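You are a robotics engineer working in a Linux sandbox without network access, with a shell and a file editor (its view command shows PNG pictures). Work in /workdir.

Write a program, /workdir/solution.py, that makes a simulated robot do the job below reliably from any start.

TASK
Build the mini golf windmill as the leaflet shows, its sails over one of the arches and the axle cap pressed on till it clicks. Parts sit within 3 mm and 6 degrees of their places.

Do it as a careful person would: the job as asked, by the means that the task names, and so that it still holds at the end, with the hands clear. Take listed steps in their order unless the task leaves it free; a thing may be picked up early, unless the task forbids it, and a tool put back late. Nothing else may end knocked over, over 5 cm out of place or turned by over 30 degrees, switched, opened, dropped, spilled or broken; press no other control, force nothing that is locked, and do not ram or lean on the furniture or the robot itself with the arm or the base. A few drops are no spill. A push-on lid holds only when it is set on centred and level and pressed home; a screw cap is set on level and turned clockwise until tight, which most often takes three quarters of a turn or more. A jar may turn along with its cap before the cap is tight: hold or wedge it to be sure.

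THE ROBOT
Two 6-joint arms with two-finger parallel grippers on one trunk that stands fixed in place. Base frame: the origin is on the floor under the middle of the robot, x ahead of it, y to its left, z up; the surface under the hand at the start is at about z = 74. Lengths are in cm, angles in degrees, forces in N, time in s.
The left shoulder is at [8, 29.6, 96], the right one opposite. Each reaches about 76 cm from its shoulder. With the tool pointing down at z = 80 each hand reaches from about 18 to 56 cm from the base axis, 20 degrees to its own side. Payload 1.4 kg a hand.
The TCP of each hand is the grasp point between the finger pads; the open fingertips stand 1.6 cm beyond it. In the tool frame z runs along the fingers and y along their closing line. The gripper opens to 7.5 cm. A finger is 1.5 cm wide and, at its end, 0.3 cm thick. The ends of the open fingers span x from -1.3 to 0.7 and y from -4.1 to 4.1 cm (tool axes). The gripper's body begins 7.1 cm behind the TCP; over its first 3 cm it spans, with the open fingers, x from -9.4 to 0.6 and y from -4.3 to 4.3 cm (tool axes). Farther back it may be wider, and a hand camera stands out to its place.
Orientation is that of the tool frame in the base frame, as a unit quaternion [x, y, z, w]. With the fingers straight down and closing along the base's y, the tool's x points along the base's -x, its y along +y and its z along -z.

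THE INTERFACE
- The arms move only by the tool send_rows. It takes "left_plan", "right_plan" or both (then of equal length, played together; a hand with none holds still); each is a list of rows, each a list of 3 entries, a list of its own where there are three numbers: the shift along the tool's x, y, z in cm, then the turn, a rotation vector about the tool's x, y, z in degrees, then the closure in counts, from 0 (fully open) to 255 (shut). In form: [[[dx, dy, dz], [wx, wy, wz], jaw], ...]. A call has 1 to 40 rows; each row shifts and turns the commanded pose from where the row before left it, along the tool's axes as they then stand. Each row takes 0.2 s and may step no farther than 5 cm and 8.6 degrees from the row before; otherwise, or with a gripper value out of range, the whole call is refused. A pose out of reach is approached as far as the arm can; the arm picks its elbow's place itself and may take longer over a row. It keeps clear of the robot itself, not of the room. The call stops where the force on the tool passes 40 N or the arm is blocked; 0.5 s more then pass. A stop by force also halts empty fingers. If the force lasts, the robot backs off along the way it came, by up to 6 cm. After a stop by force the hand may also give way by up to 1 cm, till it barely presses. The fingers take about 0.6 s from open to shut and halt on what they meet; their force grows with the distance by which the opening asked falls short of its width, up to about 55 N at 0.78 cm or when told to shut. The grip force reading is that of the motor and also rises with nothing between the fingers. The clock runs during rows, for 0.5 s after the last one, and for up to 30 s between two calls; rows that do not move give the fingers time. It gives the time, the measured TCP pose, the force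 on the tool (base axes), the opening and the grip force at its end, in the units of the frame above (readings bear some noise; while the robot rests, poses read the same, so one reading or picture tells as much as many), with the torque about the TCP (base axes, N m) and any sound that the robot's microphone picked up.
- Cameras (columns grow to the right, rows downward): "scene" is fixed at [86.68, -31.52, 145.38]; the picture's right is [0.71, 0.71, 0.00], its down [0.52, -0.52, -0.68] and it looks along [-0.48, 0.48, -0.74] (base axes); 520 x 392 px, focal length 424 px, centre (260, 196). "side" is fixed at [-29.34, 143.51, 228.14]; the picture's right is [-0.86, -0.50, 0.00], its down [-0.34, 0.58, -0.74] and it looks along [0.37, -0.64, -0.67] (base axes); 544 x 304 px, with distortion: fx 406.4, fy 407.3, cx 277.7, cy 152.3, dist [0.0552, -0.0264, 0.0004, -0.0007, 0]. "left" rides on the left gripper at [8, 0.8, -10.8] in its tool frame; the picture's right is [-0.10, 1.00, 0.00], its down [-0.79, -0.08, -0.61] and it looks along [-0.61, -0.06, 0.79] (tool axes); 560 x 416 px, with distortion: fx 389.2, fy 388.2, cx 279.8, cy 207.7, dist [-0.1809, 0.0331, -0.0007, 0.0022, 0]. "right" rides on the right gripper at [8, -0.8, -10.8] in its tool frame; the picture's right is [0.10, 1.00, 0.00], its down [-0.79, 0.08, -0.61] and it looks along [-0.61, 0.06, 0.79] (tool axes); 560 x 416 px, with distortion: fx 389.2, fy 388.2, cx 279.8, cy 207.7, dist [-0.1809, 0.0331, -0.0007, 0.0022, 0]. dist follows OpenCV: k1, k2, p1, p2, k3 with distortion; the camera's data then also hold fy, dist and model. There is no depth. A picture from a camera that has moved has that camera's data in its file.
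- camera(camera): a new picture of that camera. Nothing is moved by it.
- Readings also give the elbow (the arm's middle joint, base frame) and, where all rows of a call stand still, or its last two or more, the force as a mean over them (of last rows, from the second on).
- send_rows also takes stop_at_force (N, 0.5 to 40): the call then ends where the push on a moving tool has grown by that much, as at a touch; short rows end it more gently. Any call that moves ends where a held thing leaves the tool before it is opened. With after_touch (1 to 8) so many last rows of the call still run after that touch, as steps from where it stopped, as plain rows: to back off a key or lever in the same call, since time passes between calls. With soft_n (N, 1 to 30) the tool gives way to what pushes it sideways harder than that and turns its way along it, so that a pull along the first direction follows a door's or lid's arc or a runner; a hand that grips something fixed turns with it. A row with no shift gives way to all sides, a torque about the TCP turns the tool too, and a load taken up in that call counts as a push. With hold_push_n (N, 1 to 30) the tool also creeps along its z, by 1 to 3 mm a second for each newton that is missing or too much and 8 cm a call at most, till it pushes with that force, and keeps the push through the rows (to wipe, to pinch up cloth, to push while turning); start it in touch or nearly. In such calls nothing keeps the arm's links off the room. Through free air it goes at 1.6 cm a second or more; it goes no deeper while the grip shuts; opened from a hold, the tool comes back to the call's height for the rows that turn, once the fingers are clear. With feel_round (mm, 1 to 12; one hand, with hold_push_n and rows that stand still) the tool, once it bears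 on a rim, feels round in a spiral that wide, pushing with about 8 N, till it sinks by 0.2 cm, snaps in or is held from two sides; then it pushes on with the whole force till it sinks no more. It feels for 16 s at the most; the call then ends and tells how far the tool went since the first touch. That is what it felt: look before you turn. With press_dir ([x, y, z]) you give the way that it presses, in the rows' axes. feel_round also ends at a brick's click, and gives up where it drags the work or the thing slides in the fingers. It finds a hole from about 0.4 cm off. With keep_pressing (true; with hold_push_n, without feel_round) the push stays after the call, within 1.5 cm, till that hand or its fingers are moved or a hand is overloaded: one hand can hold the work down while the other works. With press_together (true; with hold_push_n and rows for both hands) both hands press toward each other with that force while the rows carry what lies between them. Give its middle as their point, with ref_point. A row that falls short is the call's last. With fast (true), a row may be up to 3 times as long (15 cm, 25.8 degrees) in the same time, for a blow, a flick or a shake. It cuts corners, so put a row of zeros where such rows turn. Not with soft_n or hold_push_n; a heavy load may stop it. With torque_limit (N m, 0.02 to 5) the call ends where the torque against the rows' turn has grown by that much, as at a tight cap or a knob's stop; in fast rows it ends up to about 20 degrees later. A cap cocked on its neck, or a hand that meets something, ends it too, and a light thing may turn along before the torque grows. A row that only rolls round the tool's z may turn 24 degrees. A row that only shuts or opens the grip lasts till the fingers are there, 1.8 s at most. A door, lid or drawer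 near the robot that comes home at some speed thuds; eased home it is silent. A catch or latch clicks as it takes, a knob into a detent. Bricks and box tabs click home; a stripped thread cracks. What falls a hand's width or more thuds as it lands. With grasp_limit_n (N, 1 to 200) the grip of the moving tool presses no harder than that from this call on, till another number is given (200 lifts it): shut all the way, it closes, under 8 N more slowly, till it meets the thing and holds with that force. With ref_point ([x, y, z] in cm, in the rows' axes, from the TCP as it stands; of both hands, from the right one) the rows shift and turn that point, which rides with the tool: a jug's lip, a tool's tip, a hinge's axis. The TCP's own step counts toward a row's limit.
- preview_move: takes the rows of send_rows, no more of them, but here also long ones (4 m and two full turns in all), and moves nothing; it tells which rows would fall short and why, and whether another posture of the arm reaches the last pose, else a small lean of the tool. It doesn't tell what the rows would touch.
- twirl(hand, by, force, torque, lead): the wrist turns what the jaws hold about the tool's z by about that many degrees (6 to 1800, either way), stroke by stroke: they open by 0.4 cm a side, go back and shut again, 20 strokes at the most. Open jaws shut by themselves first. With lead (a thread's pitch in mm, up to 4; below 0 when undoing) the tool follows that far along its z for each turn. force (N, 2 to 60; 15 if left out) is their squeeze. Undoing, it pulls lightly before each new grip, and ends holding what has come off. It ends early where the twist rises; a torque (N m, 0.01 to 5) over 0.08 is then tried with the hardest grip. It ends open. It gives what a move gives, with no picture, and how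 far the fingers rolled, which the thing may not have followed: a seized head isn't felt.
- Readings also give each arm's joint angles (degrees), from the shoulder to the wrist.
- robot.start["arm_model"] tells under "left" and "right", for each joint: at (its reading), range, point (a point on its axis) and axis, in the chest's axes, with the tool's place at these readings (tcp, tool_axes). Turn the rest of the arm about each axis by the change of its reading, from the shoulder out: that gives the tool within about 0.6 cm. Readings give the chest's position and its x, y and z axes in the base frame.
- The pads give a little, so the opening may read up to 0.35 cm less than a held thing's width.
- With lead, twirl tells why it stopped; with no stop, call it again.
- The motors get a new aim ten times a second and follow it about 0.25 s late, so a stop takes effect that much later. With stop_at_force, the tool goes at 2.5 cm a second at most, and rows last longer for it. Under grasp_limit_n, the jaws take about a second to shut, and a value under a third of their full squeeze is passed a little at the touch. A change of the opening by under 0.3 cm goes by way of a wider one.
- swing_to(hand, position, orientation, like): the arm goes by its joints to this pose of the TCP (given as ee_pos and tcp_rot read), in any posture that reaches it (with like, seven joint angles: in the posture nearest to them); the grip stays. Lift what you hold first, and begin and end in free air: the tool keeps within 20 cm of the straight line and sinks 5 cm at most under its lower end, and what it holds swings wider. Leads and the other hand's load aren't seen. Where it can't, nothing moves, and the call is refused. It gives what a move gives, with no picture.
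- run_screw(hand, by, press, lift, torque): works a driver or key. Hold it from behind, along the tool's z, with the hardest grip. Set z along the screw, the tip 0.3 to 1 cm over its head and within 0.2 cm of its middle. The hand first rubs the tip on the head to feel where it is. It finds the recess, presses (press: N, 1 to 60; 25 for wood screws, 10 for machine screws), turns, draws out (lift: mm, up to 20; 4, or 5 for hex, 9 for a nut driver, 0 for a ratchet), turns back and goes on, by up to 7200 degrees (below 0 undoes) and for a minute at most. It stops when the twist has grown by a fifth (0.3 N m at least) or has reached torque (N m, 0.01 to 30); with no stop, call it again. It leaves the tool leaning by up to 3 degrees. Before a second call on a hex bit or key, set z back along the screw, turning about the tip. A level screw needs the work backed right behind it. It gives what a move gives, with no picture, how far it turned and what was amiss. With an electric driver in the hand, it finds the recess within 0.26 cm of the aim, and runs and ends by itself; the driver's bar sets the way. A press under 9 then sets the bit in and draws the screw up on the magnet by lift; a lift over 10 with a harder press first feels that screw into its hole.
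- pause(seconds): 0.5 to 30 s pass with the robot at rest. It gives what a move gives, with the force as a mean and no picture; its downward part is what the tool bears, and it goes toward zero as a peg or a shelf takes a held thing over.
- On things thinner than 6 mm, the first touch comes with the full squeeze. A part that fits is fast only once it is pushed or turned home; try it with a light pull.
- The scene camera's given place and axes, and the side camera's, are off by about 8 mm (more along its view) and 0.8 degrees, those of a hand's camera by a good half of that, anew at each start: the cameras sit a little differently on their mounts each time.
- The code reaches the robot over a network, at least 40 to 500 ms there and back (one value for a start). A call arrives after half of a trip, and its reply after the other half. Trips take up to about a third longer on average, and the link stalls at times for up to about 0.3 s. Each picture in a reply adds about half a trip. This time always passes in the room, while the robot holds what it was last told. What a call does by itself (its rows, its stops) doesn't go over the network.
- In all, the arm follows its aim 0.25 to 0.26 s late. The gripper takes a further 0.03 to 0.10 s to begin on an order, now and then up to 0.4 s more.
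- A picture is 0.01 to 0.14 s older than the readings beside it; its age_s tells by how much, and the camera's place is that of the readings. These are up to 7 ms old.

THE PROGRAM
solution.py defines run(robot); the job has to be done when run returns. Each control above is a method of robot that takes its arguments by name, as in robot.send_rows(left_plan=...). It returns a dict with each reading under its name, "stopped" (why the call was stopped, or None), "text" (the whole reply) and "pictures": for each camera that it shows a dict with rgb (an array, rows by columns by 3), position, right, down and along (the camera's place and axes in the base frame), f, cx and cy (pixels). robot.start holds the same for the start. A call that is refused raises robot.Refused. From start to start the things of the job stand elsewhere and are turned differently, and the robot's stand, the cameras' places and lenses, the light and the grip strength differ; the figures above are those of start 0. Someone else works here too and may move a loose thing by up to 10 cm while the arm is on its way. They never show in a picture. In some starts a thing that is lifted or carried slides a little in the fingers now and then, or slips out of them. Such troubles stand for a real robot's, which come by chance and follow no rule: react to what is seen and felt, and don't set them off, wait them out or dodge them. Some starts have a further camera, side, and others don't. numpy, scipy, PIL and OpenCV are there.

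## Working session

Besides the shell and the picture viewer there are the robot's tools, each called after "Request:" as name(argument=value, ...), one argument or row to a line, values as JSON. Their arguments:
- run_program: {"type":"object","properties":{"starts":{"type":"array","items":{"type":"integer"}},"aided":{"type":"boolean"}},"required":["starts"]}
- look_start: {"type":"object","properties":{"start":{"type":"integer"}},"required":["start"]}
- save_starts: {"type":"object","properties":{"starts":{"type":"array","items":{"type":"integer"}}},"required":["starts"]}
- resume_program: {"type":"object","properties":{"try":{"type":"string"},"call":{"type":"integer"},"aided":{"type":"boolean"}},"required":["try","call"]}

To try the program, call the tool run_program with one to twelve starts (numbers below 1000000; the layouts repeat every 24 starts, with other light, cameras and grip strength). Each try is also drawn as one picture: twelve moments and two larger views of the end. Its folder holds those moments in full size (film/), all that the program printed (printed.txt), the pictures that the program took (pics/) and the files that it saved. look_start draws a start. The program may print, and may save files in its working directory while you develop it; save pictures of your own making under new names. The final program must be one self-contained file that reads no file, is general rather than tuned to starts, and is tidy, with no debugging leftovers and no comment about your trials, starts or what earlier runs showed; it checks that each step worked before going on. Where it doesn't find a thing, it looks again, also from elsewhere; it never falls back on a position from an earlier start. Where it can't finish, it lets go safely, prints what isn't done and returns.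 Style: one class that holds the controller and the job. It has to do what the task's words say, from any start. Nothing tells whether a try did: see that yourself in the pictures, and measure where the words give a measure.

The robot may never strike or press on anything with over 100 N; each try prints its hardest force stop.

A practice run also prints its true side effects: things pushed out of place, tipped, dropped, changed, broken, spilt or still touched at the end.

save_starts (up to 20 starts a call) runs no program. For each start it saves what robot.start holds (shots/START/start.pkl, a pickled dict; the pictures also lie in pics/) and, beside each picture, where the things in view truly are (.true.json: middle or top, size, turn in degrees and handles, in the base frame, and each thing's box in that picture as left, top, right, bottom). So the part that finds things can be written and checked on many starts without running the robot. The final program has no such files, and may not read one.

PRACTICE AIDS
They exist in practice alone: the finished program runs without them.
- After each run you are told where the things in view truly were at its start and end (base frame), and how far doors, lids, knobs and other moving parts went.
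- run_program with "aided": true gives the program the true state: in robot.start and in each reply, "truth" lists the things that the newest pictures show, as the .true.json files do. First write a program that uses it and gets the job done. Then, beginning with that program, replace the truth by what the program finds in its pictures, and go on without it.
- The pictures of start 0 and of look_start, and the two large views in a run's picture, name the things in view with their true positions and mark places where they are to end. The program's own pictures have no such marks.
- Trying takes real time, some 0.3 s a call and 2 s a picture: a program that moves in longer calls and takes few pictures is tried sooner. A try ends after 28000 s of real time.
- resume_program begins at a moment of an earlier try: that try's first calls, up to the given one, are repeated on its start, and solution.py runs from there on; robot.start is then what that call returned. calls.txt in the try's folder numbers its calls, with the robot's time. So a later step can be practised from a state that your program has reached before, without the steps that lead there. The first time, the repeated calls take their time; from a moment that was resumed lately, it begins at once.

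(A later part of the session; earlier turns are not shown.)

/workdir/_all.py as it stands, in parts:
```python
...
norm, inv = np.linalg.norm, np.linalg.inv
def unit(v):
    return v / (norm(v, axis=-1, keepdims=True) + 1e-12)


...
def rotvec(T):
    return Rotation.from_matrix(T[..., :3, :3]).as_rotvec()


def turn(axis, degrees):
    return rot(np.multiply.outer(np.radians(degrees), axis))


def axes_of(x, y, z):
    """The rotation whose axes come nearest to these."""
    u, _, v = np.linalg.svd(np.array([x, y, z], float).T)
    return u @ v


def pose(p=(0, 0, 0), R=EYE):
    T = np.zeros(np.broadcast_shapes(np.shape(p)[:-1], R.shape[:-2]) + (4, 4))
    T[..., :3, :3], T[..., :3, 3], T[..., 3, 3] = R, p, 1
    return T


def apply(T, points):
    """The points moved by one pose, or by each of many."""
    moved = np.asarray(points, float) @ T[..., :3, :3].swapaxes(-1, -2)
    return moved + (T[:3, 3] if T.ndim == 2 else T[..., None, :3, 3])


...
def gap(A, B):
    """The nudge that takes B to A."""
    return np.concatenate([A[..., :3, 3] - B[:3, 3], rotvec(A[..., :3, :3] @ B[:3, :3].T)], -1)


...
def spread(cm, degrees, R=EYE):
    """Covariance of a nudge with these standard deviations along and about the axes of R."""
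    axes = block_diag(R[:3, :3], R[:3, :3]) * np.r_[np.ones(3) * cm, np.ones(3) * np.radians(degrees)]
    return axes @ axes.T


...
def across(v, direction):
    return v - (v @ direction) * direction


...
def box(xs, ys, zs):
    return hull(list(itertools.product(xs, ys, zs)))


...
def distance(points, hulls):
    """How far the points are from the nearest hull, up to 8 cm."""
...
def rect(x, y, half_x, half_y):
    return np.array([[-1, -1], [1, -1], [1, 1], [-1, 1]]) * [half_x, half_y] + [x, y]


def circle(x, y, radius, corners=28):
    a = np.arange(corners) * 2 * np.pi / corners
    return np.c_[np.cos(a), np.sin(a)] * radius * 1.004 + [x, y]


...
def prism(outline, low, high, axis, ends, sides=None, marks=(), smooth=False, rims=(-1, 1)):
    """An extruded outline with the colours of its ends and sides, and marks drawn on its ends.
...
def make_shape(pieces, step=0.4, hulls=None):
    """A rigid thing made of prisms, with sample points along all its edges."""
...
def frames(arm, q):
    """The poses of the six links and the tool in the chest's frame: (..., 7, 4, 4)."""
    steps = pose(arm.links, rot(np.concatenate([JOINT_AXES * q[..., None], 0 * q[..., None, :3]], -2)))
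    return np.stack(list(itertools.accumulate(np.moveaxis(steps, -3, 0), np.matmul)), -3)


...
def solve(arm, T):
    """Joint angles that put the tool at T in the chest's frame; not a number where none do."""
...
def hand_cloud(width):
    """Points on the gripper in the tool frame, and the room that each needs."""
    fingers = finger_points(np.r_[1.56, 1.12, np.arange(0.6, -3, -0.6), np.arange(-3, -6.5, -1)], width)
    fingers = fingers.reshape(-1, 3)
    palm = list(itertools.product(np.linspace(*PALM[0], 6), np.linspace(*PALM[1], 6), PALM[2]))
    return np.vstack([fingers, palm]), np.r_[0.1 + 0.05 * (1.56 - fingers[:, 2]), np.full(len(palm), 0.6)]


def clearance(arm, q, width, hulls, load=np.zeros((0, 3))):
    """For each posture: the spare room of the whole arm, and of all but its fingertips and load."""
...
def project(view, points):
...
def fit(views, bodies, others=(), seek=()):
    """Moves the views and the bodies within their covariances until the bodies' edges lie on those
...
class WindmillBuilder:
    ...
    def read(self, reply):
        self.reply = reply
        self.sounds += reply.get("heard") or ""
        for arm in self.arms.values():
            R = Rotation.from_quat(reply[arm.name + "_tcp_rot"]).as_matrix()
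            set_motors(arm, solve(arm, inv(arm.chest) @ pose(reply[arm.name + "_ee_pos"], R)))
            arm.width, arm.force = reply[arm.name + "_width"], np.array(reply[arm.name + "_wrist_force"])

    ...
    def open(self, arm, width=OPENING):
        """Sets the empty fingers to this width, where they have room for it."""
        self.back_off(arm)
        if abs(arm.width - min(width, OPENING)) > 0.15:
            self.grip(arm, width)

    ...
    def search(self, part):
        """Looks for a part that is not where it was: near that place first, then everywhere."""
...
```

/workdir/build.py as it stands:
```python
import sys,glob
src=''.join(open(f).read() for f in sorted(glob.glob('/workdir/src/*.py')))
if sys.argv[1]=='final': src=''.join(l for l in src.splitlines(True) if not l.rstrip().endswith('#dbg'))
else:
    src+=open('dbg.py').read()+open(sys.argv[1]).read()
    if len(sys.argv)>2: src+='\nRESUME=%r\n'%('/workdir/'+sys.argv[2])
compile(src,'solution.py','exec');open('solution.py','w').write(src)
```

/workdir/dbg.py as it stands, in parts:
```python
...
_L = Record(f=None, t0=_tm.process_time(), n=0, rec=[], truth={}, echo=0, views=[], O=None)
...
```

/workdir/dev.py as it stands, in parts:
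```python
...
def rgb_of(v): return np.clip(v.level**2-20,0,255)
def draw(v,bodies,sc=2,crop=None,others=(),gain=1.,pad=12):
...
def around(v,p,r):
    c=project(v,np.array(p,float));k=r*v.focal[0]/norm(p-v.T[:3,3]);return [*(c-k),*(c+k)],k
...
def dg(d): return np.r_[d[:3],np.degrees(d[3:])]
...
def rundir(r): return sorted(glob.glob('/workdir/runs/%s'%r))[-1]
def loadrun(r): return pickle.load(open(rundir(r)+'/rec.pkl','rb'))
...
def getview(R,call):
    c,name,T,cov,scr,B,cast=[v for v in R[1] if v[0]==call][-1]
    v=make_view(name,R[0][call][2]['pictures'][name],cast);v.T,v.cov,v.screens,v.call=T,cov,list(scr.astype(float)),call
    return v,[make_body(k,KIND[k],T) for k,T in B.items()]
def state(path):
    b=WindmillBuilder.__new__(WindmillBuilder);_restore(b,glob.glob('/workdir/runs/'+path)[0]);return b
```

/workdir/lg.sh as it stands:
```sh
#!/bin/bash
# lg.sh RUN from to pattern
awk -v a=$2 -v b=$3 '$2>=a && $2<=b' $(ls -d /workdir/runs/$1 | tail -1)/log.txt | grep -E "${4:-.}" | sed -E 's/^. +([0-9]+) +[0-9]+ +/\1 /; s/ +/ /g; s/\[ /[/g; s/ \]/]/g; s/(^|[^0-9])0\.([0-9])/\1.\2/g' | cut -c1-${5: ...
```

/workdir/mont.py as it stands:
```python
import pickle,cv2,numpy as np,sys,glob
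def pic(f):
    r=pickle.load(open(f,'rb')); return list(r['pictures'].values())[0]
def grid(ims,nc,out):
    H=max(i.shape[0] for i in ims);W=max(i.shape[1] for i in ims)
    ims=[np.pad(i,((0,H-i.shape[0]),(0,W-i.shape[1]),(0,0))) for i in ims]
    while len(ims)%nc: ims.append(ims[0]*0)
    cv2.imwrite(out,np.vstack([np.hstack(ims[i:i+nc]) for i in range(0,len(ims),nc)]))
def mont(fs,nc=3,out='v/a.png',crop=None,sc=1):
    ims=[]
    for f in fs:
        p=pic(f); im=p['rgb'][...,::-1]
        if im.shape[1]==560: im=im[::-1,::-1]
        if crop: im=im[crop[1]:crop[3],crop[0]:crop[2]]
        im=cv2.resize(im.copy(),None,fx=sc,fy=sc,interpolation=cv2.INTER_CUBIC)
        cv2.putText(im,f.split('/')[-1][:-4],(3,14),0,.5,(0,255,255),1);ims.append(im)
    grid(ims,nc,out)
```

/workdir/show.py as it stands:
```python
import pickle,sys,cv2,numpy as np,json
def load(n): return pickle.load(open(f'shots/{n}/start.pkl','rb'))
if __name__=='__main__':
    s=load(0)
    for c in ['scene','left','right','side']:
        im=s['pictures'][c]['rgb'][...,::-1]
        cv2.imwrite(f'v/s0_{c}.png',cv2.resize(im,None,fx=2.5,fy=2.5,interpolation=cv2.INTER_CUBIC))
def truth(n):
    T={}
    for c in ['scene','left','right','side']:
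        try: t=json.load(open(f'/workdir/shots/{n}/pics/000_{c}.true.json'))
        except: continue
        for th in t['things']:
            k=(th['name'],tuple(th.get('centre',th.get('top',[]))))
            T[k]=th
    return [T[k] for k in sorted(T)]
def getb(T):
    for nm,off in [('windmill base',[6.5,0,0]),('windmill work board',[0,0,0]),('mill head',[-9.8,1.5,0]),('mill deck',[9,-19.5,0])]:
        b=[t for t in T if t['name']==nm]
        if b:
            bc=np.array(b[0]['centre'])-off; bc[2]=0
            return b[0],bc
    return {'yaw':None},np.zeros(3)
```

```bash
cd /workdir && ./lg.sh 017_start7 80 96 'creep' 190; ./lg.sh 017_start7 225 300 'plan|look|confirm|gripped|TROUBLE|creep|detect' 190 | head -24; echo; ./lg.sh 017_start11 500 700 'plan|confirm|gripped|TROUBLE|detect' 190 | head -14;  echo; ./lg.sh 017_start14 500 700 'plan|confirm|gripped|TROUBLE|detect' 190 | head -12
```

```text
80 creep [.15 -.02 -.31 -.23 -.02 .25] lead .01 [-.6 1.6 -.1]
81 creep [-.04 .03 -.09 -.19 .13 .14] lead -.06 [-5.1 5.7 -.5]
82 creep [.09 -.02 .11 -.34 -.02 .2] lead -.17 [1.7 -2. .5]
86 creep [-.08 -.02 -.71 .02 .04 .46] lead .23 [.9 -.7 .8]
87 creep [-.21 .22 -.55 .35 .3 .22] lead .29 [-4.4 6. 0.]
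88 creep [-.36 .03 -.57 0. .93 -.14] lead .48 [2.3 -3.7 5.5]
89 creep [-.37 .04 -.55 0. 1.15 -.14] lead .63 [2.3 -3.6 6.3]
90 creep [-.39 .06 -.51 .11 1.15 -.1] lead .76 [.5 .1 5.2]
91 creep [-.43 .07 -.51 .26 1.3 -.17] lead .91 [1.4 -4. 6.9]
92 creep [-.4 .11 -.46 .26 1.3 -.17] lead 1.01 [.1 -2.6 6.5]
93 creep [-.45 .09 -.43 .26 1.3 -.17] lead 1.13 [-5.4 5.4 4.7]
94 creep [-.49 .05 -.42 .19 1.52 -.31] lead 1.27 [-.6 -2.8 10.5]
225 look left .95 of 362 [.02 -.03 .08 -.11 -.1 -.07] #224
225 look right .94 of 912 [-0. .01 .01 -.05 .03 .05] #225
226 creep [.04 .01 -.46 .3 -.02 -.14] lead .08 [-.4 .4 1.5]
227 creep [-.11 .17 -.32 .26 .08 -.04] lead .09 [-5.7 4.2 -1.1]
228 creep [.08 .01 -.07 .05 -.27 -.13] lead -.01 [1.5 -.9 1.7]
231 look left .95 of 378 [.01 .01 -.02 .03 -.07 -.04] #230
231 look right .95 of 905 [-0. .01 .01 -.03 .03 .04] #231
232 creep [.16 -.09 -.59 .01 -.36 .09] lead .01 [-2.3 1.3 1.2]
233 creep [.05 -.17 -.35 -.16 -.25 -.1] lead -.06 [-4.8 4. .6]
234 creep [.08 -.08 -.15 -.25 -.25 .12] lead -.11 [-5.4 3.5 .2]
235 creep [.03 -.08 0. -.25 -.36 .11] lead -.11 [-4.4 3.6 1.2]
238 look left .95 of 386 [-.01 .01 .05 -.04 .02 .06] #237
238 look right .95 of 893 [-.01 .02 -.01 -.02 .04 .06] #238
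239 creep [-.08 -.04 -.34 -.22 -.52 -.15] lead .12 [-2.4 2.2 .7]
240 creep [-.05 .03 -.13 -.23 -.52 -.16] lead .21 [.9 -.4 .7]
241 creep [-.08 .01 -.04 -.12 -.41 -.12] lead .25 [-.3 .1 1.7]
244 look left .96 of 395 [.02 .02 -.01 0. -.04 .03] #243
244 look right .94 of 880 [-.01 .01 0. -0. .04 .05] #244
250 look left .95 of 249 [-.04 -.01 -.11 -.05 .11 -.14] #249
250 look right .94 of 905 [-0. .01 0. .02 .03 .06] #250
250 plan first arched wall left 4.19 = 2.46 + 1.73 best .02 1.73 [0. 4.9 6.7] [0. -.91 -.42]
250 plan first arched wall right 2.97 = .39 + 2.58 best .13 2.58 [0. 2.2 6.8] [-0. .91 -.42]
257 look right .93 of 156 [-.28 .23 -.05 .1 .07 .3] #257
257 confirm first arched wall .54/19 [-4.59 19.91 1.02] est-true [-.12 -.1 .06] true [-4.5 20. 4.7] tilt 0 yaw -90.0

514 plan head left inf = inf + inf best .14 .43 [0. 0. 1.9] [0. 0. 1.]
514 plan head right .44 = .18 + .25 best .03 .13 [0. 0. 1.9] [.34 0. -.94]
521 confirm head .30/111 [-7.66 1.25 3.] est-true [-.13 -.31 -.12] true [-9.8 1.5 4.9] tilt 90 yaw -90.0
530 detect head | [-7.5 3.5 5.6] .56 .53/234 | [-7.5 -1. 5.1] .49 .42/194 | [-4.6 1.5 4.7] .46 .35/208 | [-4.6 -.6 5.3] .43 .26/196 | [-4.9 2.7 5.4] .43 .30/224
530 detect head | [-7.5 -.6 5.1] .58 .55/227 | [-7.5 3.9 5.7] .47 .38/232 | [-4.7 1.5 4.2] .46 .37/206 | [-8.8 .9 5.1] .41 .25/232 | [-5.3 3.5 5.5] .41 .28/220
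572 detect head | [-7.5 3.6 5.] .48 .60/275 | [-7.5 -.8 5.6] .37 .43/322 | [-9.6 .3 5.6] .37 .32/278 | [-10.3 1.6 4.5] .37 .37/270 | [-4.9 1.3 5.7] .36 .31/316
572 detect head | [-7.5 -.5 5.8] .46 .61/280 | [-9.9 1.5 4.2] .40 .34/280 | [-9.6 .3 5.3] .38 .26/266 | [-7.5 4. 5.1] .36 .54/318 | [-4.9 2. 6.] .36 .32/345
611 detect head | [-7.5 3.3 4.4] .44 .59/289 | [-9.9 1.6 4.8] .39 .38/264 | [-7.6 -.4 5.8] .39 .37/325 | [-9.6 .9 5.8] .38 .26/285 | [-6. -35.6 2.3] .37 .52/171
611 detect head | [-5.8 3. 5.3] .45 .28/317 | [-7.5 -.4 5.7] .42 .53/286 | [-2.5 -35.9 2.1] .40 .61/143 | [-11.4 -36. 2.] .36 .49/173 | [-3.7 -33. 2.4] .35 .56/152
611 TROUBLE the head is nowhere to be seen
650 detect head | [-7.6 3.6 5.6] .46 .56/288 | [-7.5 3.4 5.9] .38 .55/292 | [-4.7 1.5 5.7] .37 .34/346 | [-7.5 -.6 5.4] .34 .38/315 | [-4.8 -37.2 2.3] .33 .60/111
650 detect head | [-7.5 -.6 5.4] .46 .58/281 | [-7.5 4.4 5.6] .41 .48/318 | [-9.4 2.7 5.3] .35 .29/295 | [-4.4 2.1 5.5] .34 .27/353 | [-7.6 -.6 3.4] .32 .50/276
689 detect head | [-7.7 3.9 5.1] .42 .51/408 | [-7.6 -1.5 5.6] .41 .49/445 | [-5. 1.5 4.4] .40 .39/401 | [-7.3 -.5 5.5] .40 .36/407 | [-5.7 -.1 5.5] .39 .23/419
689 detect head | [-7.5 -.5 5.3] .44 .47/384 | [-7.5 4. 5.2] .41 .40/412 | [-6.9 -36.5 2.6] .39 .60/147 | [-7.2 -36.9 2.2] .39 .53/160 | [-6. 3.7 5.4] .38 .25/379

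529 plan spacer left .42 = .11 + .31 best .11 .25 [0. 0. .17] [-.17 0. -.98]
529 plan spacer right .52 = .09 + .43 best .09 .27 [0. 0. .17] [-.17 0. -.98]
536 confirm spacer .80/52 [-18.42 1.85 .89] est-true [-.12 -.05 .09] true [-18.3 1.9 .8] tilt 0 yaw 171.0
543 confirm spacer .00/61 [-18.42 1.85 .89] est-true [-.12 -.05 .09] true [-18.3 1.9 .8] tilt 0 yaw 171.0
555 detect spacer | [-18.4 1.9 .8] .52 1.00/53
555 TROUBLE the spacer had been moved
555 plan spacer left .43 = .12 + .31 best .12 .25 [0. 0. .17] [-.17 0. -.98]
555 plan spacer right .52 = .09 + .43 best .09 .27 [0. 0. .17] [-.17 0. -.98]
561 confirm spacer .86/53 [-18.38 1.86 .83] est-true [-.08 -.04 .03] true [-18.3 1.9 .8] tilt 0 yaw 171.0
567 confirm spacer .00/61 [-18.38 1.86 .83] est-true [-.08 -.04 .03] true [-18.3 1.9 .8] tilt 0 yaw 171.0
578 detect spacer | [-18.4 1.9 .8] .54 1.00/51
578 TROUBLE the spacer had been moved
```

```bash
cd /workdir && ./lg.sh 017_start11 514 522 'look|hehead'; ./lg.sh 017_start14 530 544 'look|spspac'; python3 - <<'E'
exec(open('dev.py').read())
ims=[]
for run,cs in (('017_start7',[257]),('017_start11',[521]),('017_start14',[536,543])):
    R=loadrun(run)
    for c in cs:
        v,B=getview(R,c);ims.append(draw(v,B,1.2))
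grid(ims,2,'v/a.png')
E
```

```text
514 look left .96 of 42 [-.01 -.03 -.07 .02 .09 -.04] #513
514 look right .97 of 114 [-.02 .02 -0. .03 .02 .09] #514
521 look right .87 of 685 [.03 -.06 -.02 .09 -.03 -.03] #521
521 boboar .98/173 babase .96/114 fiplai 1.00/29 seplai 1.00/39 fiarch 1.00/5 search 1.00/67 dedeck .99/72 tutube 1.00/19 hehead .30/111 sasail 1.00/43 cacap 1.00/10
536 look left .82 of 321 [.06 .01 -0. .1 -.03 .08] #536
536 boboar .74/190 spspac .80/52 sasail 1.00/35 cacap 1.00/42
543 look left .38 of 238 [-.1 0. -.03 .1 .02 -.09] #543
543 boboar .57/125 spspac .00/61 sasail 1.00/18 cacap .00/32
```

View /workdir/v/a.png

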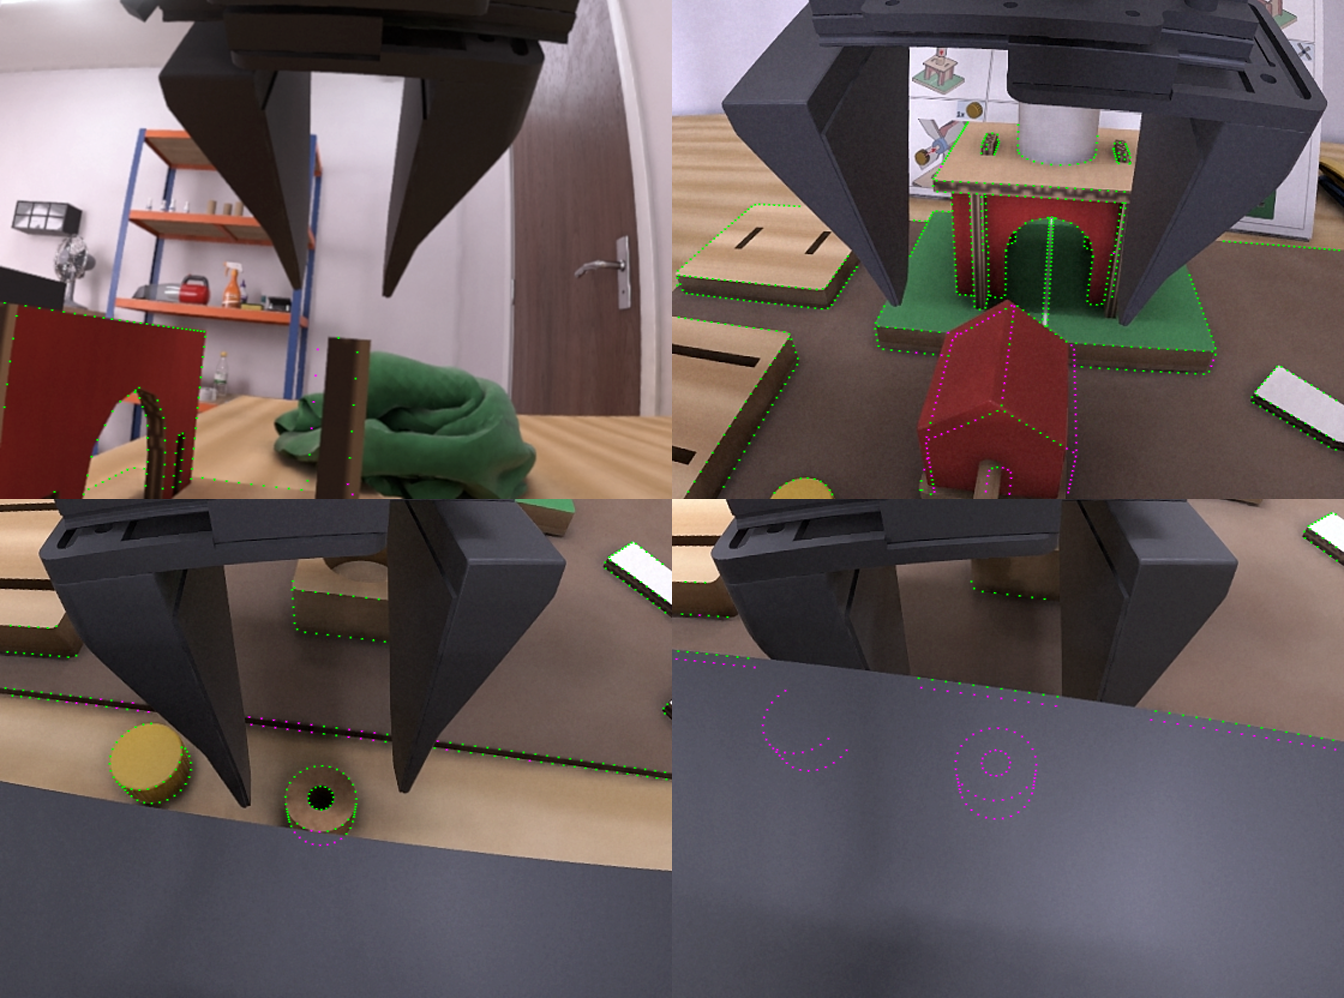

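```bash
cd /workdir && ./lg.sh 017_start4 160 360 'plan|gripped|measure|sits|TROUBLE|touch|observer|travel' 175
```

```text
162 sits second plain wall .92/176 [-.02 .07 .26] est-true [.06 -.01 .01] true [6.5 3.8 6.2] tilt 0 yaw .0
162 plan first arched wall left 4.01 = 1.28 + 2.72 best .03 2.56 [0. 2.2 6.8] [-0. -.82 -.57]
162 plan first arched wall right 7.56 = 1.46 + 6.11 best .63 2.89 [0. 4.9 6.7] [-0. -.71 -.71]
163 travel right 1 17 [-10. -5. 100. 62. 0. 0.] [-14.09 -39.4 28.5]
166 travel left 2 26 [19.2 52.55 86.36 66.77 51.44 -57.68] [-4.6 22.9 11.29]
180 gripped .59 30.6 [.03 .01 -.01 .17 -.09 -.08]
182 travel left 2 15 [-7.47 69.15 33.83 67.51 54.58 -102.46] [9.6 2.78 19.22]
184 TROUBLE the left arm fell short
186 travel left 2 6 [-7.47 69.15 33.83 67.51 54.58 -102.46] [9.6 2.78 19.22]
188 travel right 1 18 [44.76 30.06 114.58 -17.61 24.18 51.12] [-4.03 -.34 12.07]
189 observer right [-.99 -.01 .16] side [.99 .15 0.]
192 measure first arched wall .79/206 [-.38 -.01 10.06 .3 .32 -.91] slid [.11 .08 -.13 -.41 -.83 .08] est-true [.04 .07 .02] true [9.3 -.1 16.2] tilt 0 yaw -91.0
198 measure first arched wall .83/206 [-.1 -.04 8.36 .16 .12 -.17] slid [-.02 -.01 .04 .23 .13 .05] est-true [.01 .04 .12] true [9.6 -.1 14.4] tilt 0 yaw -90.0
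204 measure first arched wall .85/211 [-.15 -.03 7.61 .3 .04 -.07] slid [.02 .02 -0. -.04 -.18 .11] est-true [.06 .04 .07] true [9.5 -.1 13.7] tilt 0 yaw -90.0
214 measure first arched wall .92/205 [.06 -.03 6.97 .12 -.44 .05] slid [.01 -.01 -.01 .05 .11 -0.] est-true [.03 .06 .03] true [9.7 -.1 13.1] tilt 0 yaw -90.0
223 measure first arched wall 1.00/161 [.08 .05 4.44 .12 -.01 -.08] slid [-.05 -.04 -.02 -.17 .02 .06] est-true [.09 .03 .11] true [9.7 0. 10.5] tilt 0 yaw -90.0
230 measure first arched wall .97/162 [-.01 .05 3.82 -.1 -.55 .16] slid [-.01 -.01 .01 .42 .13 .22] est-true [-.04 .04 .1] true [9.7 0. 9.9] tilt 0 yaw -90.0
237 measure first arched wall .97/155 [0. .04 3.02 -.09 -.07 .15] slid [-.01 -.01 .01 .02 .12 .03] est-true [0. .02 .1] true [9.7 0. 9.1] tilt 1 yaw -90.0
243 measure first arched wall .97/152 [.05 .05 2.39 .03 -.27 .15] slid [0. .02 -.02 -.01 -.19 -.12] est-true [.03 .03 .07] true [9.7 0. 8.5] tilt 0 yaw -90.0
248 sits first arched wall 1.00/136 [.03 .07 .84] est-true [-.02 .02 .11] true [9.7 0. 6.1] tilt 0 yaw -90.0
248 plan second arched wall left .79 = .06 + .73 best .02 .70 [0. 2.2 6.8] [-0. .64 -.77]
248 plan second arched wall right 3.08 = .96 + 2.11 best .83 1.14 [0. 0. 6.4] [-0. -.71 -.71]
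249 travel right 1 18 [-10. -5. 100. 62. 0. 0.] [-14.17 -39.44 28.61]
252 travel left 2 36 [-.25 19.28 114.9 46.13 39.89 89.51] [-10.54 18.4 11.48]
266 gripped .59 30.0 [-.06 -.07 .03 .12 -.26 -.14]
268 travel left 2 16 [-23.59 54.38 40.75 67.01 36.07 59.98] [3.3 -1.58 19.22]
270 travel right 1 17 [47.82 23.5 124.3 -19.47 23.23 55.84] [-8.75 -.75 12.26]
271 observer right [-.98 -.05 .19] side [.99 -.1 0.]
274 measure second arched wall .82/212 [-.22 -.34 9.83 -.79 -.24 .04] slid [-.15 .05 -.11 -.19 -.26 .23] est-true [.07 .05 .08] true [3. -.3 15.9] tilt 1 yaw -90.0
282 measure second arched wall .85/217 [-.18 -.12 7.81 .42 .43 .49] slid [-.03 -.01 .1 -.16 .02 .05] est-true [.01 .03 .08] true [3.1 -.1 13.9] tilt 1 yaw -90.0
287 measure second arched wall .88/217 [-.08 .06 7.16 .57 .07 .21] slid [.01 -.01 .03 .02 .11 .12] est-true [-.01 .02 .03] true [3.2 .1 13.3] tilt 1 yaw -90.0
292 measure second arched wall .86/218 [-.07 .08 6.95 .69 .02 .21] slid [0. .02 -.01 -.04 .05 -0.] est-true [-.01 .04 .02] true [3.2 .1 13.1] tilt 1 yaw -90.0
303 measure second arched wall .90/196 [-.04 -.03 4.57 -.01 -.2 -.03] slid [-.06 -.01 .06 -.02 .26 .06] est-true [.08 .05 -0.] true [3.2 0. 10.7] tilt 1 yaw -91.0
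311 measure second arched wall .99/185 [-.01 -.08 3.69 -.44 -.56 .42] slid [.04 .04 .01 -.48 -.18 -.02] est-true [-.02 .04 .03] true [3.3 0. 9.8] tilt 1 yaw -91.0
318 measure second arched wall .95/187 [-.18 -.02 3.22 -.31 .44 .16] slid [-.01 -.03 -.03 .43 -.12 -.13] est-true [-.02 -0. .05] true [3.2 .1 9.3] tilt 1 yaw -91.0
328 measure second arched wall .91/120 [-.08 -.01 .08 -.72 .61 -.22] slid [-.01 -.07 -.05 .33 -.21 -.26] est-true [-.04 -.01 .04] true [3.3 .1 6.2] tilt 1 yaw -91.0
334 sits second arched wall .96/135 [0. .12 3.32] est-true [.1 -.01 .05] true [3.3 .1 6.1] tilt 0 yaw -90.0
334 touch second arched wall left inf [0. 0. -1.]
334 TROUBLE no hand can bear on the second arched wall
334 plan second arched wall left 1.12 = .41 + .71 best .23 .71 [0. 2.2 6.8] [-0. .71 -.71]
334 plan second arched wall right 2.10 = .91 + 1.19 best .58 1.19 [0. 2.2 6.8] [-0. .77 -.64]
335 travel right 1 17 [-10. -5. 100. 62. 0. 0.] [-14.21 -39.47 28.64]
338 travel left 2 6 [-21.35 56.97 52.29 54.55 43.17 60.95] [3.77 -1.48 12.9]
354 gripped .59 30.5 [-.15 .09 -.15 -.45 .02 .34]
355 TROUBLE the left arm has no free way
356 TROUBLE the left arm has no free way
357 TROUBLE the left arm has no free way
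358 TROUBLE the left arm has no free way
```

```bash
cd /workdir && cat > t14.py <<'E'
exec(open('dev.py').read())
def standframe(b):
    left, right = (apply(arm.base, arm.links[0]) for arm in b.arms.values())
    y = unit(across(left - right, Z)); return pose((left + right) / 2, axes_of(np.cross(y, Z), y, Z))
ims=[]
for run in sys.argv[1:]:
    R=loadrun(run);b=state(run+'/state_survey.pkl');F=standframe(b);print(run,F[:3,3],b.arms['left'].links[0],b.arms['left'].chest[:3,3],_L.O)
    for c,name,*_ in R[1][:2]:
        if name!='scene':continue
        v,B=getview(R,c);im=cv2.resize(rgb_of(v)[...,::-1].astype(np.uint8),None,fx=2,fy=2)
        for z in(-18,-11.5):
            for p in project(v,apply(F,np.linspace([10,-42,z],[10,42,z],40))):cv2.circle(im,tuple((p*2+.5).astype(int)),1,(0,255,0),-1)
        ims.append(im[:520,:800])
grid(ims,2,'v/a.png')
E
python3 t14.py 017_start14 015_start12 017_start7 017_start1
python3 - <<'E'
exec(open('t14.py').read().split('ims=[]')[0])
R=loadrun('017_start14');b=state('017_start14/state_head_done.pkl');F=standframe(b)
A=[]
for c,pts in((536,[(0,781-499),(672,870-499)]),(543,[(0,650-499),(672,741-499)])):
    v,B=getview(R,c);px=np.array([[559-x/1.2,415-y/1.2] for x,y in pts])
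    K=np.array([[v.focal[0],0,v.centre[0]],[0,v.focal[1],v.centre[1]],[0,0,1]]);u=cv2.undistortPoints(px[:,None],K,v.dist)[:,0]
    T=inv(F)@v.T;r=np.c_[u,[1,1]]@T[:3,:3].T;n=unit(np.cross(*r));print(T[:3,3],n);A.append(np.r_[n,n@T[:3,3]])
A=np.array(A);print(np.linalg.solve(A[:,[0,2]],A[:,3]-A[:,1]*T[1,3]))
E
```

```text
017_start14 [-33.32   6.    21.76] [ 6. 30.  0.] [ 0.01  0.   95.99] [39. -6. 74.]
015_start12 [-28.08  -9.29  21.69] [ 6. 30.  0.] [ 0.   -0.01 96.01] [34.  9. 74.]
017_start7 [-42.56   6.1   22.02] [ 6. 30.  0.] [ 0.01 -0.   96.03] [49. -6. 74.]
017_start1 [-31.99  10.81  21.8 ] [ 6. 30.  0.] [-0.01 -0.01 95.98] [ 39. -11.  74.]
[ 9.3  -4.87 -5.47] [-0.96 -0.02 -0.29]
[ 9.08 -5.05 -7.74] [-0.82 -0.01 -0.57]
[ 10.73 -10.11]
```

View /workdir/v/a.png

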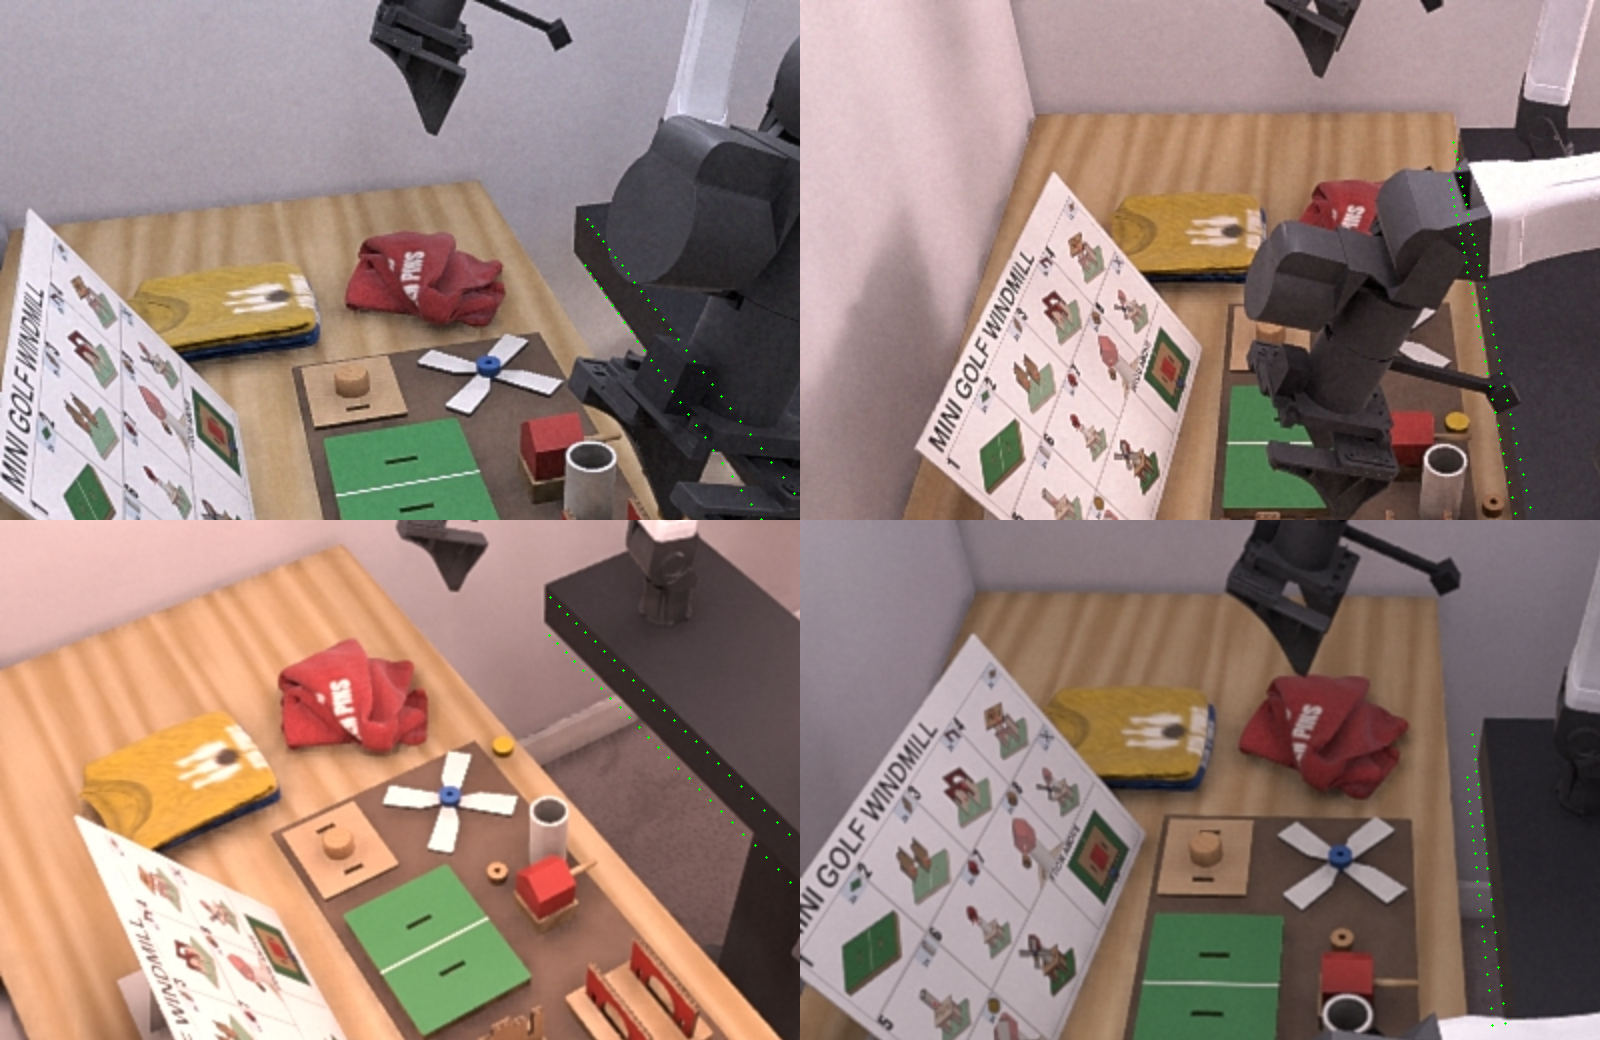

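```bash
cd /workdir && cat > t14.py <<'E'
exec(open('dev.py').read())
ims=[]
for run in sys.argv[1:]:
    R=loadrun(run);b=state(run+'/state_survey.pkl')
    for c,name,*_ in R[1][:2]:
        if name not in('scene',):continue
        v,B=getview(R,c);s=Record(name='stand',shape=make_shape([prism(rect(0,0,16,42),80,86,'z','any')],1),T=pose(-_L.O),cov=spread([1,1,.01],.01))
        im=draw(v,[s],3,around(v,np.array([16,-32,83])-_L.O,20)[0],gain=2.2);ims.append(im)
        v.screens=v.screens[2:];v.cov=spread(.001,.001);fit([v],[s],seek=[s]);print(run,s.T[:3,3]+_L.O,s.share,s.expected)
grid(ims,3,'v/a.png')
E
python3 t14.py 017_start14 017_start0 017_start7 017_start1 017_start4 017_start11
```

```text
017_start14 [ 0.53 -0.45  0.  ] 0.8288910697844538 92.3580908435671
017_start0 [0.6  0.97 0.  ] 0.8533974373993628 146.10458030845274
017_start7 [ 0.5  -1.09  0.  ] 0.7942539767276635 119.78946205958256
017_start1 [ 0.36 -1.14 -0.  ] 0.7205414599936572 74.06659023081485
017_start4 [0.42 1.02 0.  ] 0.895182851313277 71.93833624783801
017_start11 [ 0.51 -1.03  0.  ] 0.8184752989093902 134.2401312444591
```

View /workdir/v/a.png

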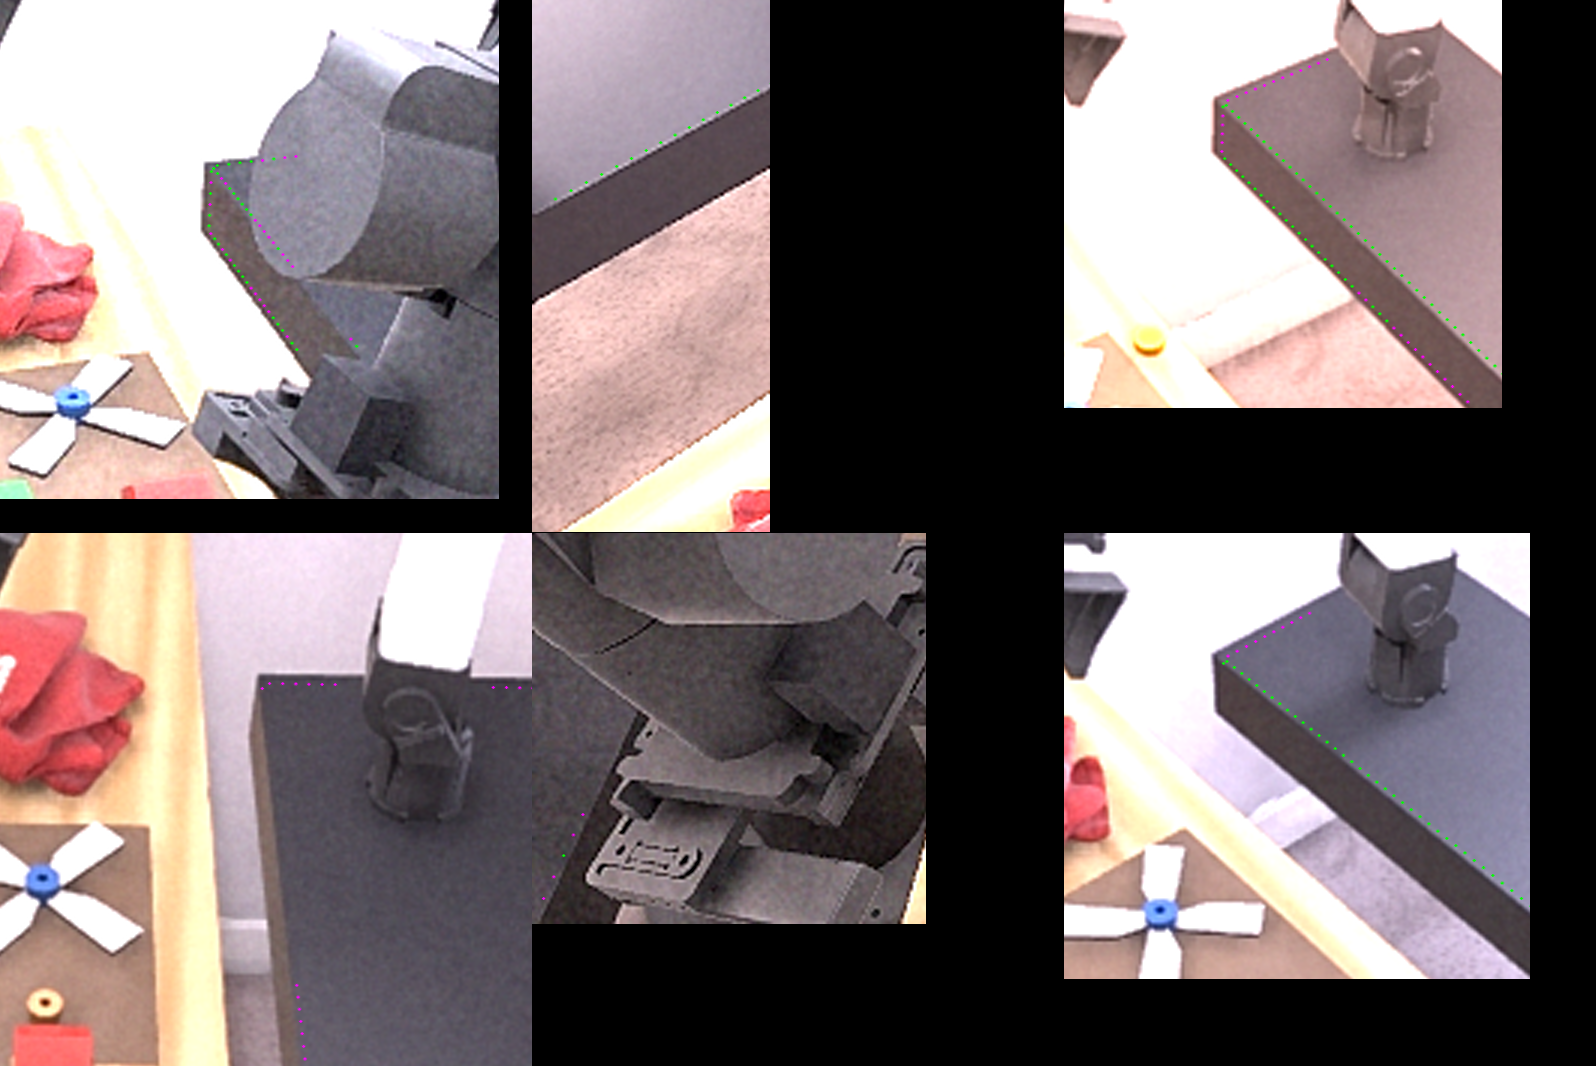

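```bash
cd /workdir && cat > m6.py <<'E'
def main(b):
    import re
    arm = b.arms["left"]; T0 = arm.chest @ frames(arm, arm.motors)[6]; P = [box((-16.5, 16.5), (-43, 43), (80, 86))]
    for yaw, tilt, z in [(0, 0, 75.7), (0, 10, 75.7), (0, 20, 75.7), (0, 30, 75.7), (0, 45, 75.7), (0, 20, 79), (0, 0, 80), (30, 30, 75.7), (-30, 30, 75.7), (-90, 0, 75.7), (0, -20, 75.7), (-170, 0, 76)]:
        R = turn(Z, yaw) @ turn(Y, tilt) @ axes_of(-X, Y, -Z)
        Ts = np.array([T0, pose([36, 12, 95], R)] + [pose([x, 12, z], R) for x in np.r_[36, np.arange(30, 12, -.5)]])
        rows = [[s[:3, 3].tolist(), np.degrees(rotvec(s)).tolist(), 100] for s in inv(Ts[:-1]) @ Ts[1:]]
        t = b.robot.preview_move(left_plan=rows)["text"]; m = re.search(r"\(row (\d+): (.*?); short by ([\d.]+)", t)
        if not m: print(yaw, tilt, z, t[:100]); continue
        T = Ts[int(m.group(1))]; q = solve(arm, inv(arm.chest) @ T)[None]; hand, needs = hand_cloud(4.5)
        print(yaw, tilt, z, "x", T[0, 3], m.group(2)[-12:], m.group(3), "room", clearance(arm, q, 4.5, P)[0], "fing %.1f palm %.1f cam %.1f" % (distance(apply(T, hand[:-72]), P).min(), distance(apply(T, hand[-72:]), P).min(), distance(apply(T, [8, .8, -10.8]), P)))
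E
python3 build.py m6.py
```

```text
(no output)
```

Request:
run_program(
  starts=[12],
  aided=true,
)

```text
start 12: the program ran to its end; ended at 1 s after 12 calls; force stops 0; side effects: none; picture: runs/022_start12/film.png
truly, at the start (base frame, cm): plain mill wall middle [42.0, 32.0, 80.0], turned 0.0 degrees; arched mill wall middle [23.5, 29.0, 78.7], turned -90.0 degrees; plain mill wall middle [42.0, 26.0, 80.0], turned 0.0 degrees; arched mill wall middle [29.5, 29.0, 78.7], turned -90.0 degrees; mill deck middle [43.0, -10.5, 76.0], turned -90.0 degrees; tower tube middle [23.3, 17.8, 79.1], turned 51.0 degrees; mill head middle [24.2, 10.5, 78.9], turned -90.0 degrees; cork spacer middle [17.2, 17.1, 74.8], turned 174.0 degrees; sail cross middle [27.5, -10.0, 75.5], turned -90.0 degrees; yellow axle cap middle [20.2, 5.0, 75.2], turned 109.0 degrees; windmill base middle [40.5, 9.0, 75.5], turned -90.0 degrees; windmill work board middle [34.0, 9.0, 75.5], turned -90.0 degrees; red t-shirt middle [30.2, -33.0, 76.2], its own corners (two of the hem, then the upper outer ends) [[25.1, -35.3, 74.3], [30.6, -32.4, 74.2], [33.4, -39.2, 74.1], [25.8, -21.5, 74.1]], the middle of its top edge [34.7, -29.5, 74.2], 22% lying open; green long-sleeved shirt middle [33.1, 50.1, 76.6], its own corners (two of the hem, then the upper outer ends) [[28.5, 49.5, 74.3], [28.0, 53.9, 74.1], [35.6, 56.2, 75.6], [41.0, 46.5, 74.4]], the middle of its top edge [36.4, 59.9, 74.2], 17% lying open; windmill leaflet middle [63.9, 10.4, 87.3], turned -97.0 degrees; folded t-shirt middle [56.1, -30.0, 77.1], turned -89.0 degrees
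truly, at the end (base frame, cm): plain mill wall middle [42.0, 32.0, 80.0], turned 0.0 degrees; arched mill wall middle [23.5, 29.0, 78.7], turned -90.0 degrees; plain mill wall middle [42.0, 26.0, 80.0], turned 0.0 degrees; arched mill wall middle [29.5, 29.0, 78.7], turned -90.0 degrees; mill deck middle [43.0, -10.5, 76.0], turned -90.0 degrees; tower tube middle [23.3, 17.8, 79.1], turned 51.0 degrees; mill head middle [24.2, 10.5, 78.9], turned -90.0 degrees; cork spacer middle [17.2, 17.1, 74.8], turned 174.0 degrees; sail cross middle [27.5, -10.0, 75.5], turned -90.0 degrees; yellow axle cap middle [20.2, 5.0, 75.2], turned 109.0 degrees; windmill base middle [40.5, 9.0, 75.5], turned -90.0 degrees; windmill work board middle [34.0, 9.0, 75.5], turned -90.0 degrees; red t-shirt middle [30.2, -33.0, 76.2], its own corners (two of the hem, then the upper outer ends) [[25.1, -35.3, 74.3], [30.6, -32.4, 74.2], [33.4, -39.2, 74.1], [25.8, -21.5, 74.1]], the middle of its top edge [34.7, -29.5, 74.2], 22% lying open; green long-sleeved shirt middle [33.1, 50.1, 76.6], its own corners (two of the hem, then the upper outer ends) [[28.5, 49.5, 74.3], [28.0, 53.9, 74.1], [35.6, 56.2, 75.6], [41.0, 46.5, 74.4]], the middle of its top edge [36.4, 59.9, 74.2], 17% lying open; windmill leaflet middle [63.9, 10.4, 87.3], turned -97.0 degrees; folded t-shirt middle [56.1, -30.0, 77.1], turned -89.0 degrees
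0 0 75.7 x 16.5 robot's body 0.6 room [-1.5] fing -0.9 palm -0.9 cam 0.5
0 10 75.7 x 16.0 robot's body 0.3 room [-0.95] fing -0.5 palm -0.3 cam 1.7
0 20 75.7 x 36.0 he shoulder) 7.6 room [3.1] fing 8.0 palm 8.0 cam 8.0
0 30 75.7 x 36.0 he shoulder) 12.3 room [3.1] fing 8.0 palm 8.0 cam 8.0
0 45 75.7 x 36.0 he shoulder) 14.5 room [3.1] fing 8.0 palm 8.0 cam 8.0
0 20 79 x 36.0 he shoulder) 7.6 room [3.1] fing 8.0 palm 8.0 cam 8.0
0 0 80 x 16.5 robot's body 0.6 room [-1.33] fing -0.9 palm 0.2 cam 4.8
30 30 75.7 x 36.0 he shoulder) 10.3 room [3.1] fing 8.0 palm 8.0 cam 8.0
-30 30 75.7 x 36.0 he shoulder) 12.4 room [3.1] fing 8.0 palm 8.0 cam 8.0
-90 0 75.7 x 36.0 he other arm 19.3 room [3.1] fing 8.0 palm 8.0 cam 8.0
0 -20 75.7 x 29.5 robot's body 0.7 room [-1.39] fing 8.0 palm 8.0 cam 1.8
-170 0 76 x 36.0 he shoulder) 1.5 room [3.1] fing 8.0 palm 8.0 cam 8.0
```

```bash
cd /workdir
python3 - <<'E'
exec(open('dev.py').read())
import re
R=loadrun('017_start11');L={int(l.split()[1]):l for l in open(rundir('017_start11')+'/log.txt') if 'hehead' in l}
last=None
for c,name,T,cov,scr,B,cast in R[1]:
    if c<525 and c in L:
        d=dg(gap(B['head'],pose([-7.5,1.5,3.1])))
        if last is None or norm((d-last)*[1,1,1,.05,.05,.05])>.05: print(c,d,re.search(r'hehead \S+',L[c]).group())
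        last=d
E
```

```text
11 [-0.02 -0.03  0.02 -0.    0.09 -0.02] hehead 0.96/33
33 [-0.03  0.    0.04 -0.22 -0.07  0.13] hehead 1.00/17
73 [-0.05 -0.1  -0.01  0.26 -0.16  0.05] hehead 0.98/103
134 [-0.07 -0.02  0.01 -0.46 -0.17  0.41] hehead 1.00/44
141 [-0.04  0.03 -0.01 -0.58  0.12  0.54] hehead 1.00/45
198 [-0.07  0.05  0.    0.46 -0.03 -0.1 ] hehead 0.95/87
301 [-0.    0.04  0.03  0.78 -0.25  0.07] hehead 0.98/185
388 [-0.04 -0.04 -0.05  0.56 -0.31  0.09] hehead 0.98/77
395 [-0.06 -0.11 -0.07  0.59 -0.31 -0.03] hehead 0.97/77
400 [-0.07 -0.16 -0.08  0.62 -0.31 -0.  ] hehead 0.96/77
521 [-0.16 -0.25 -0.1   0.45 -0.48  1.02] hehead 0.30/111
```

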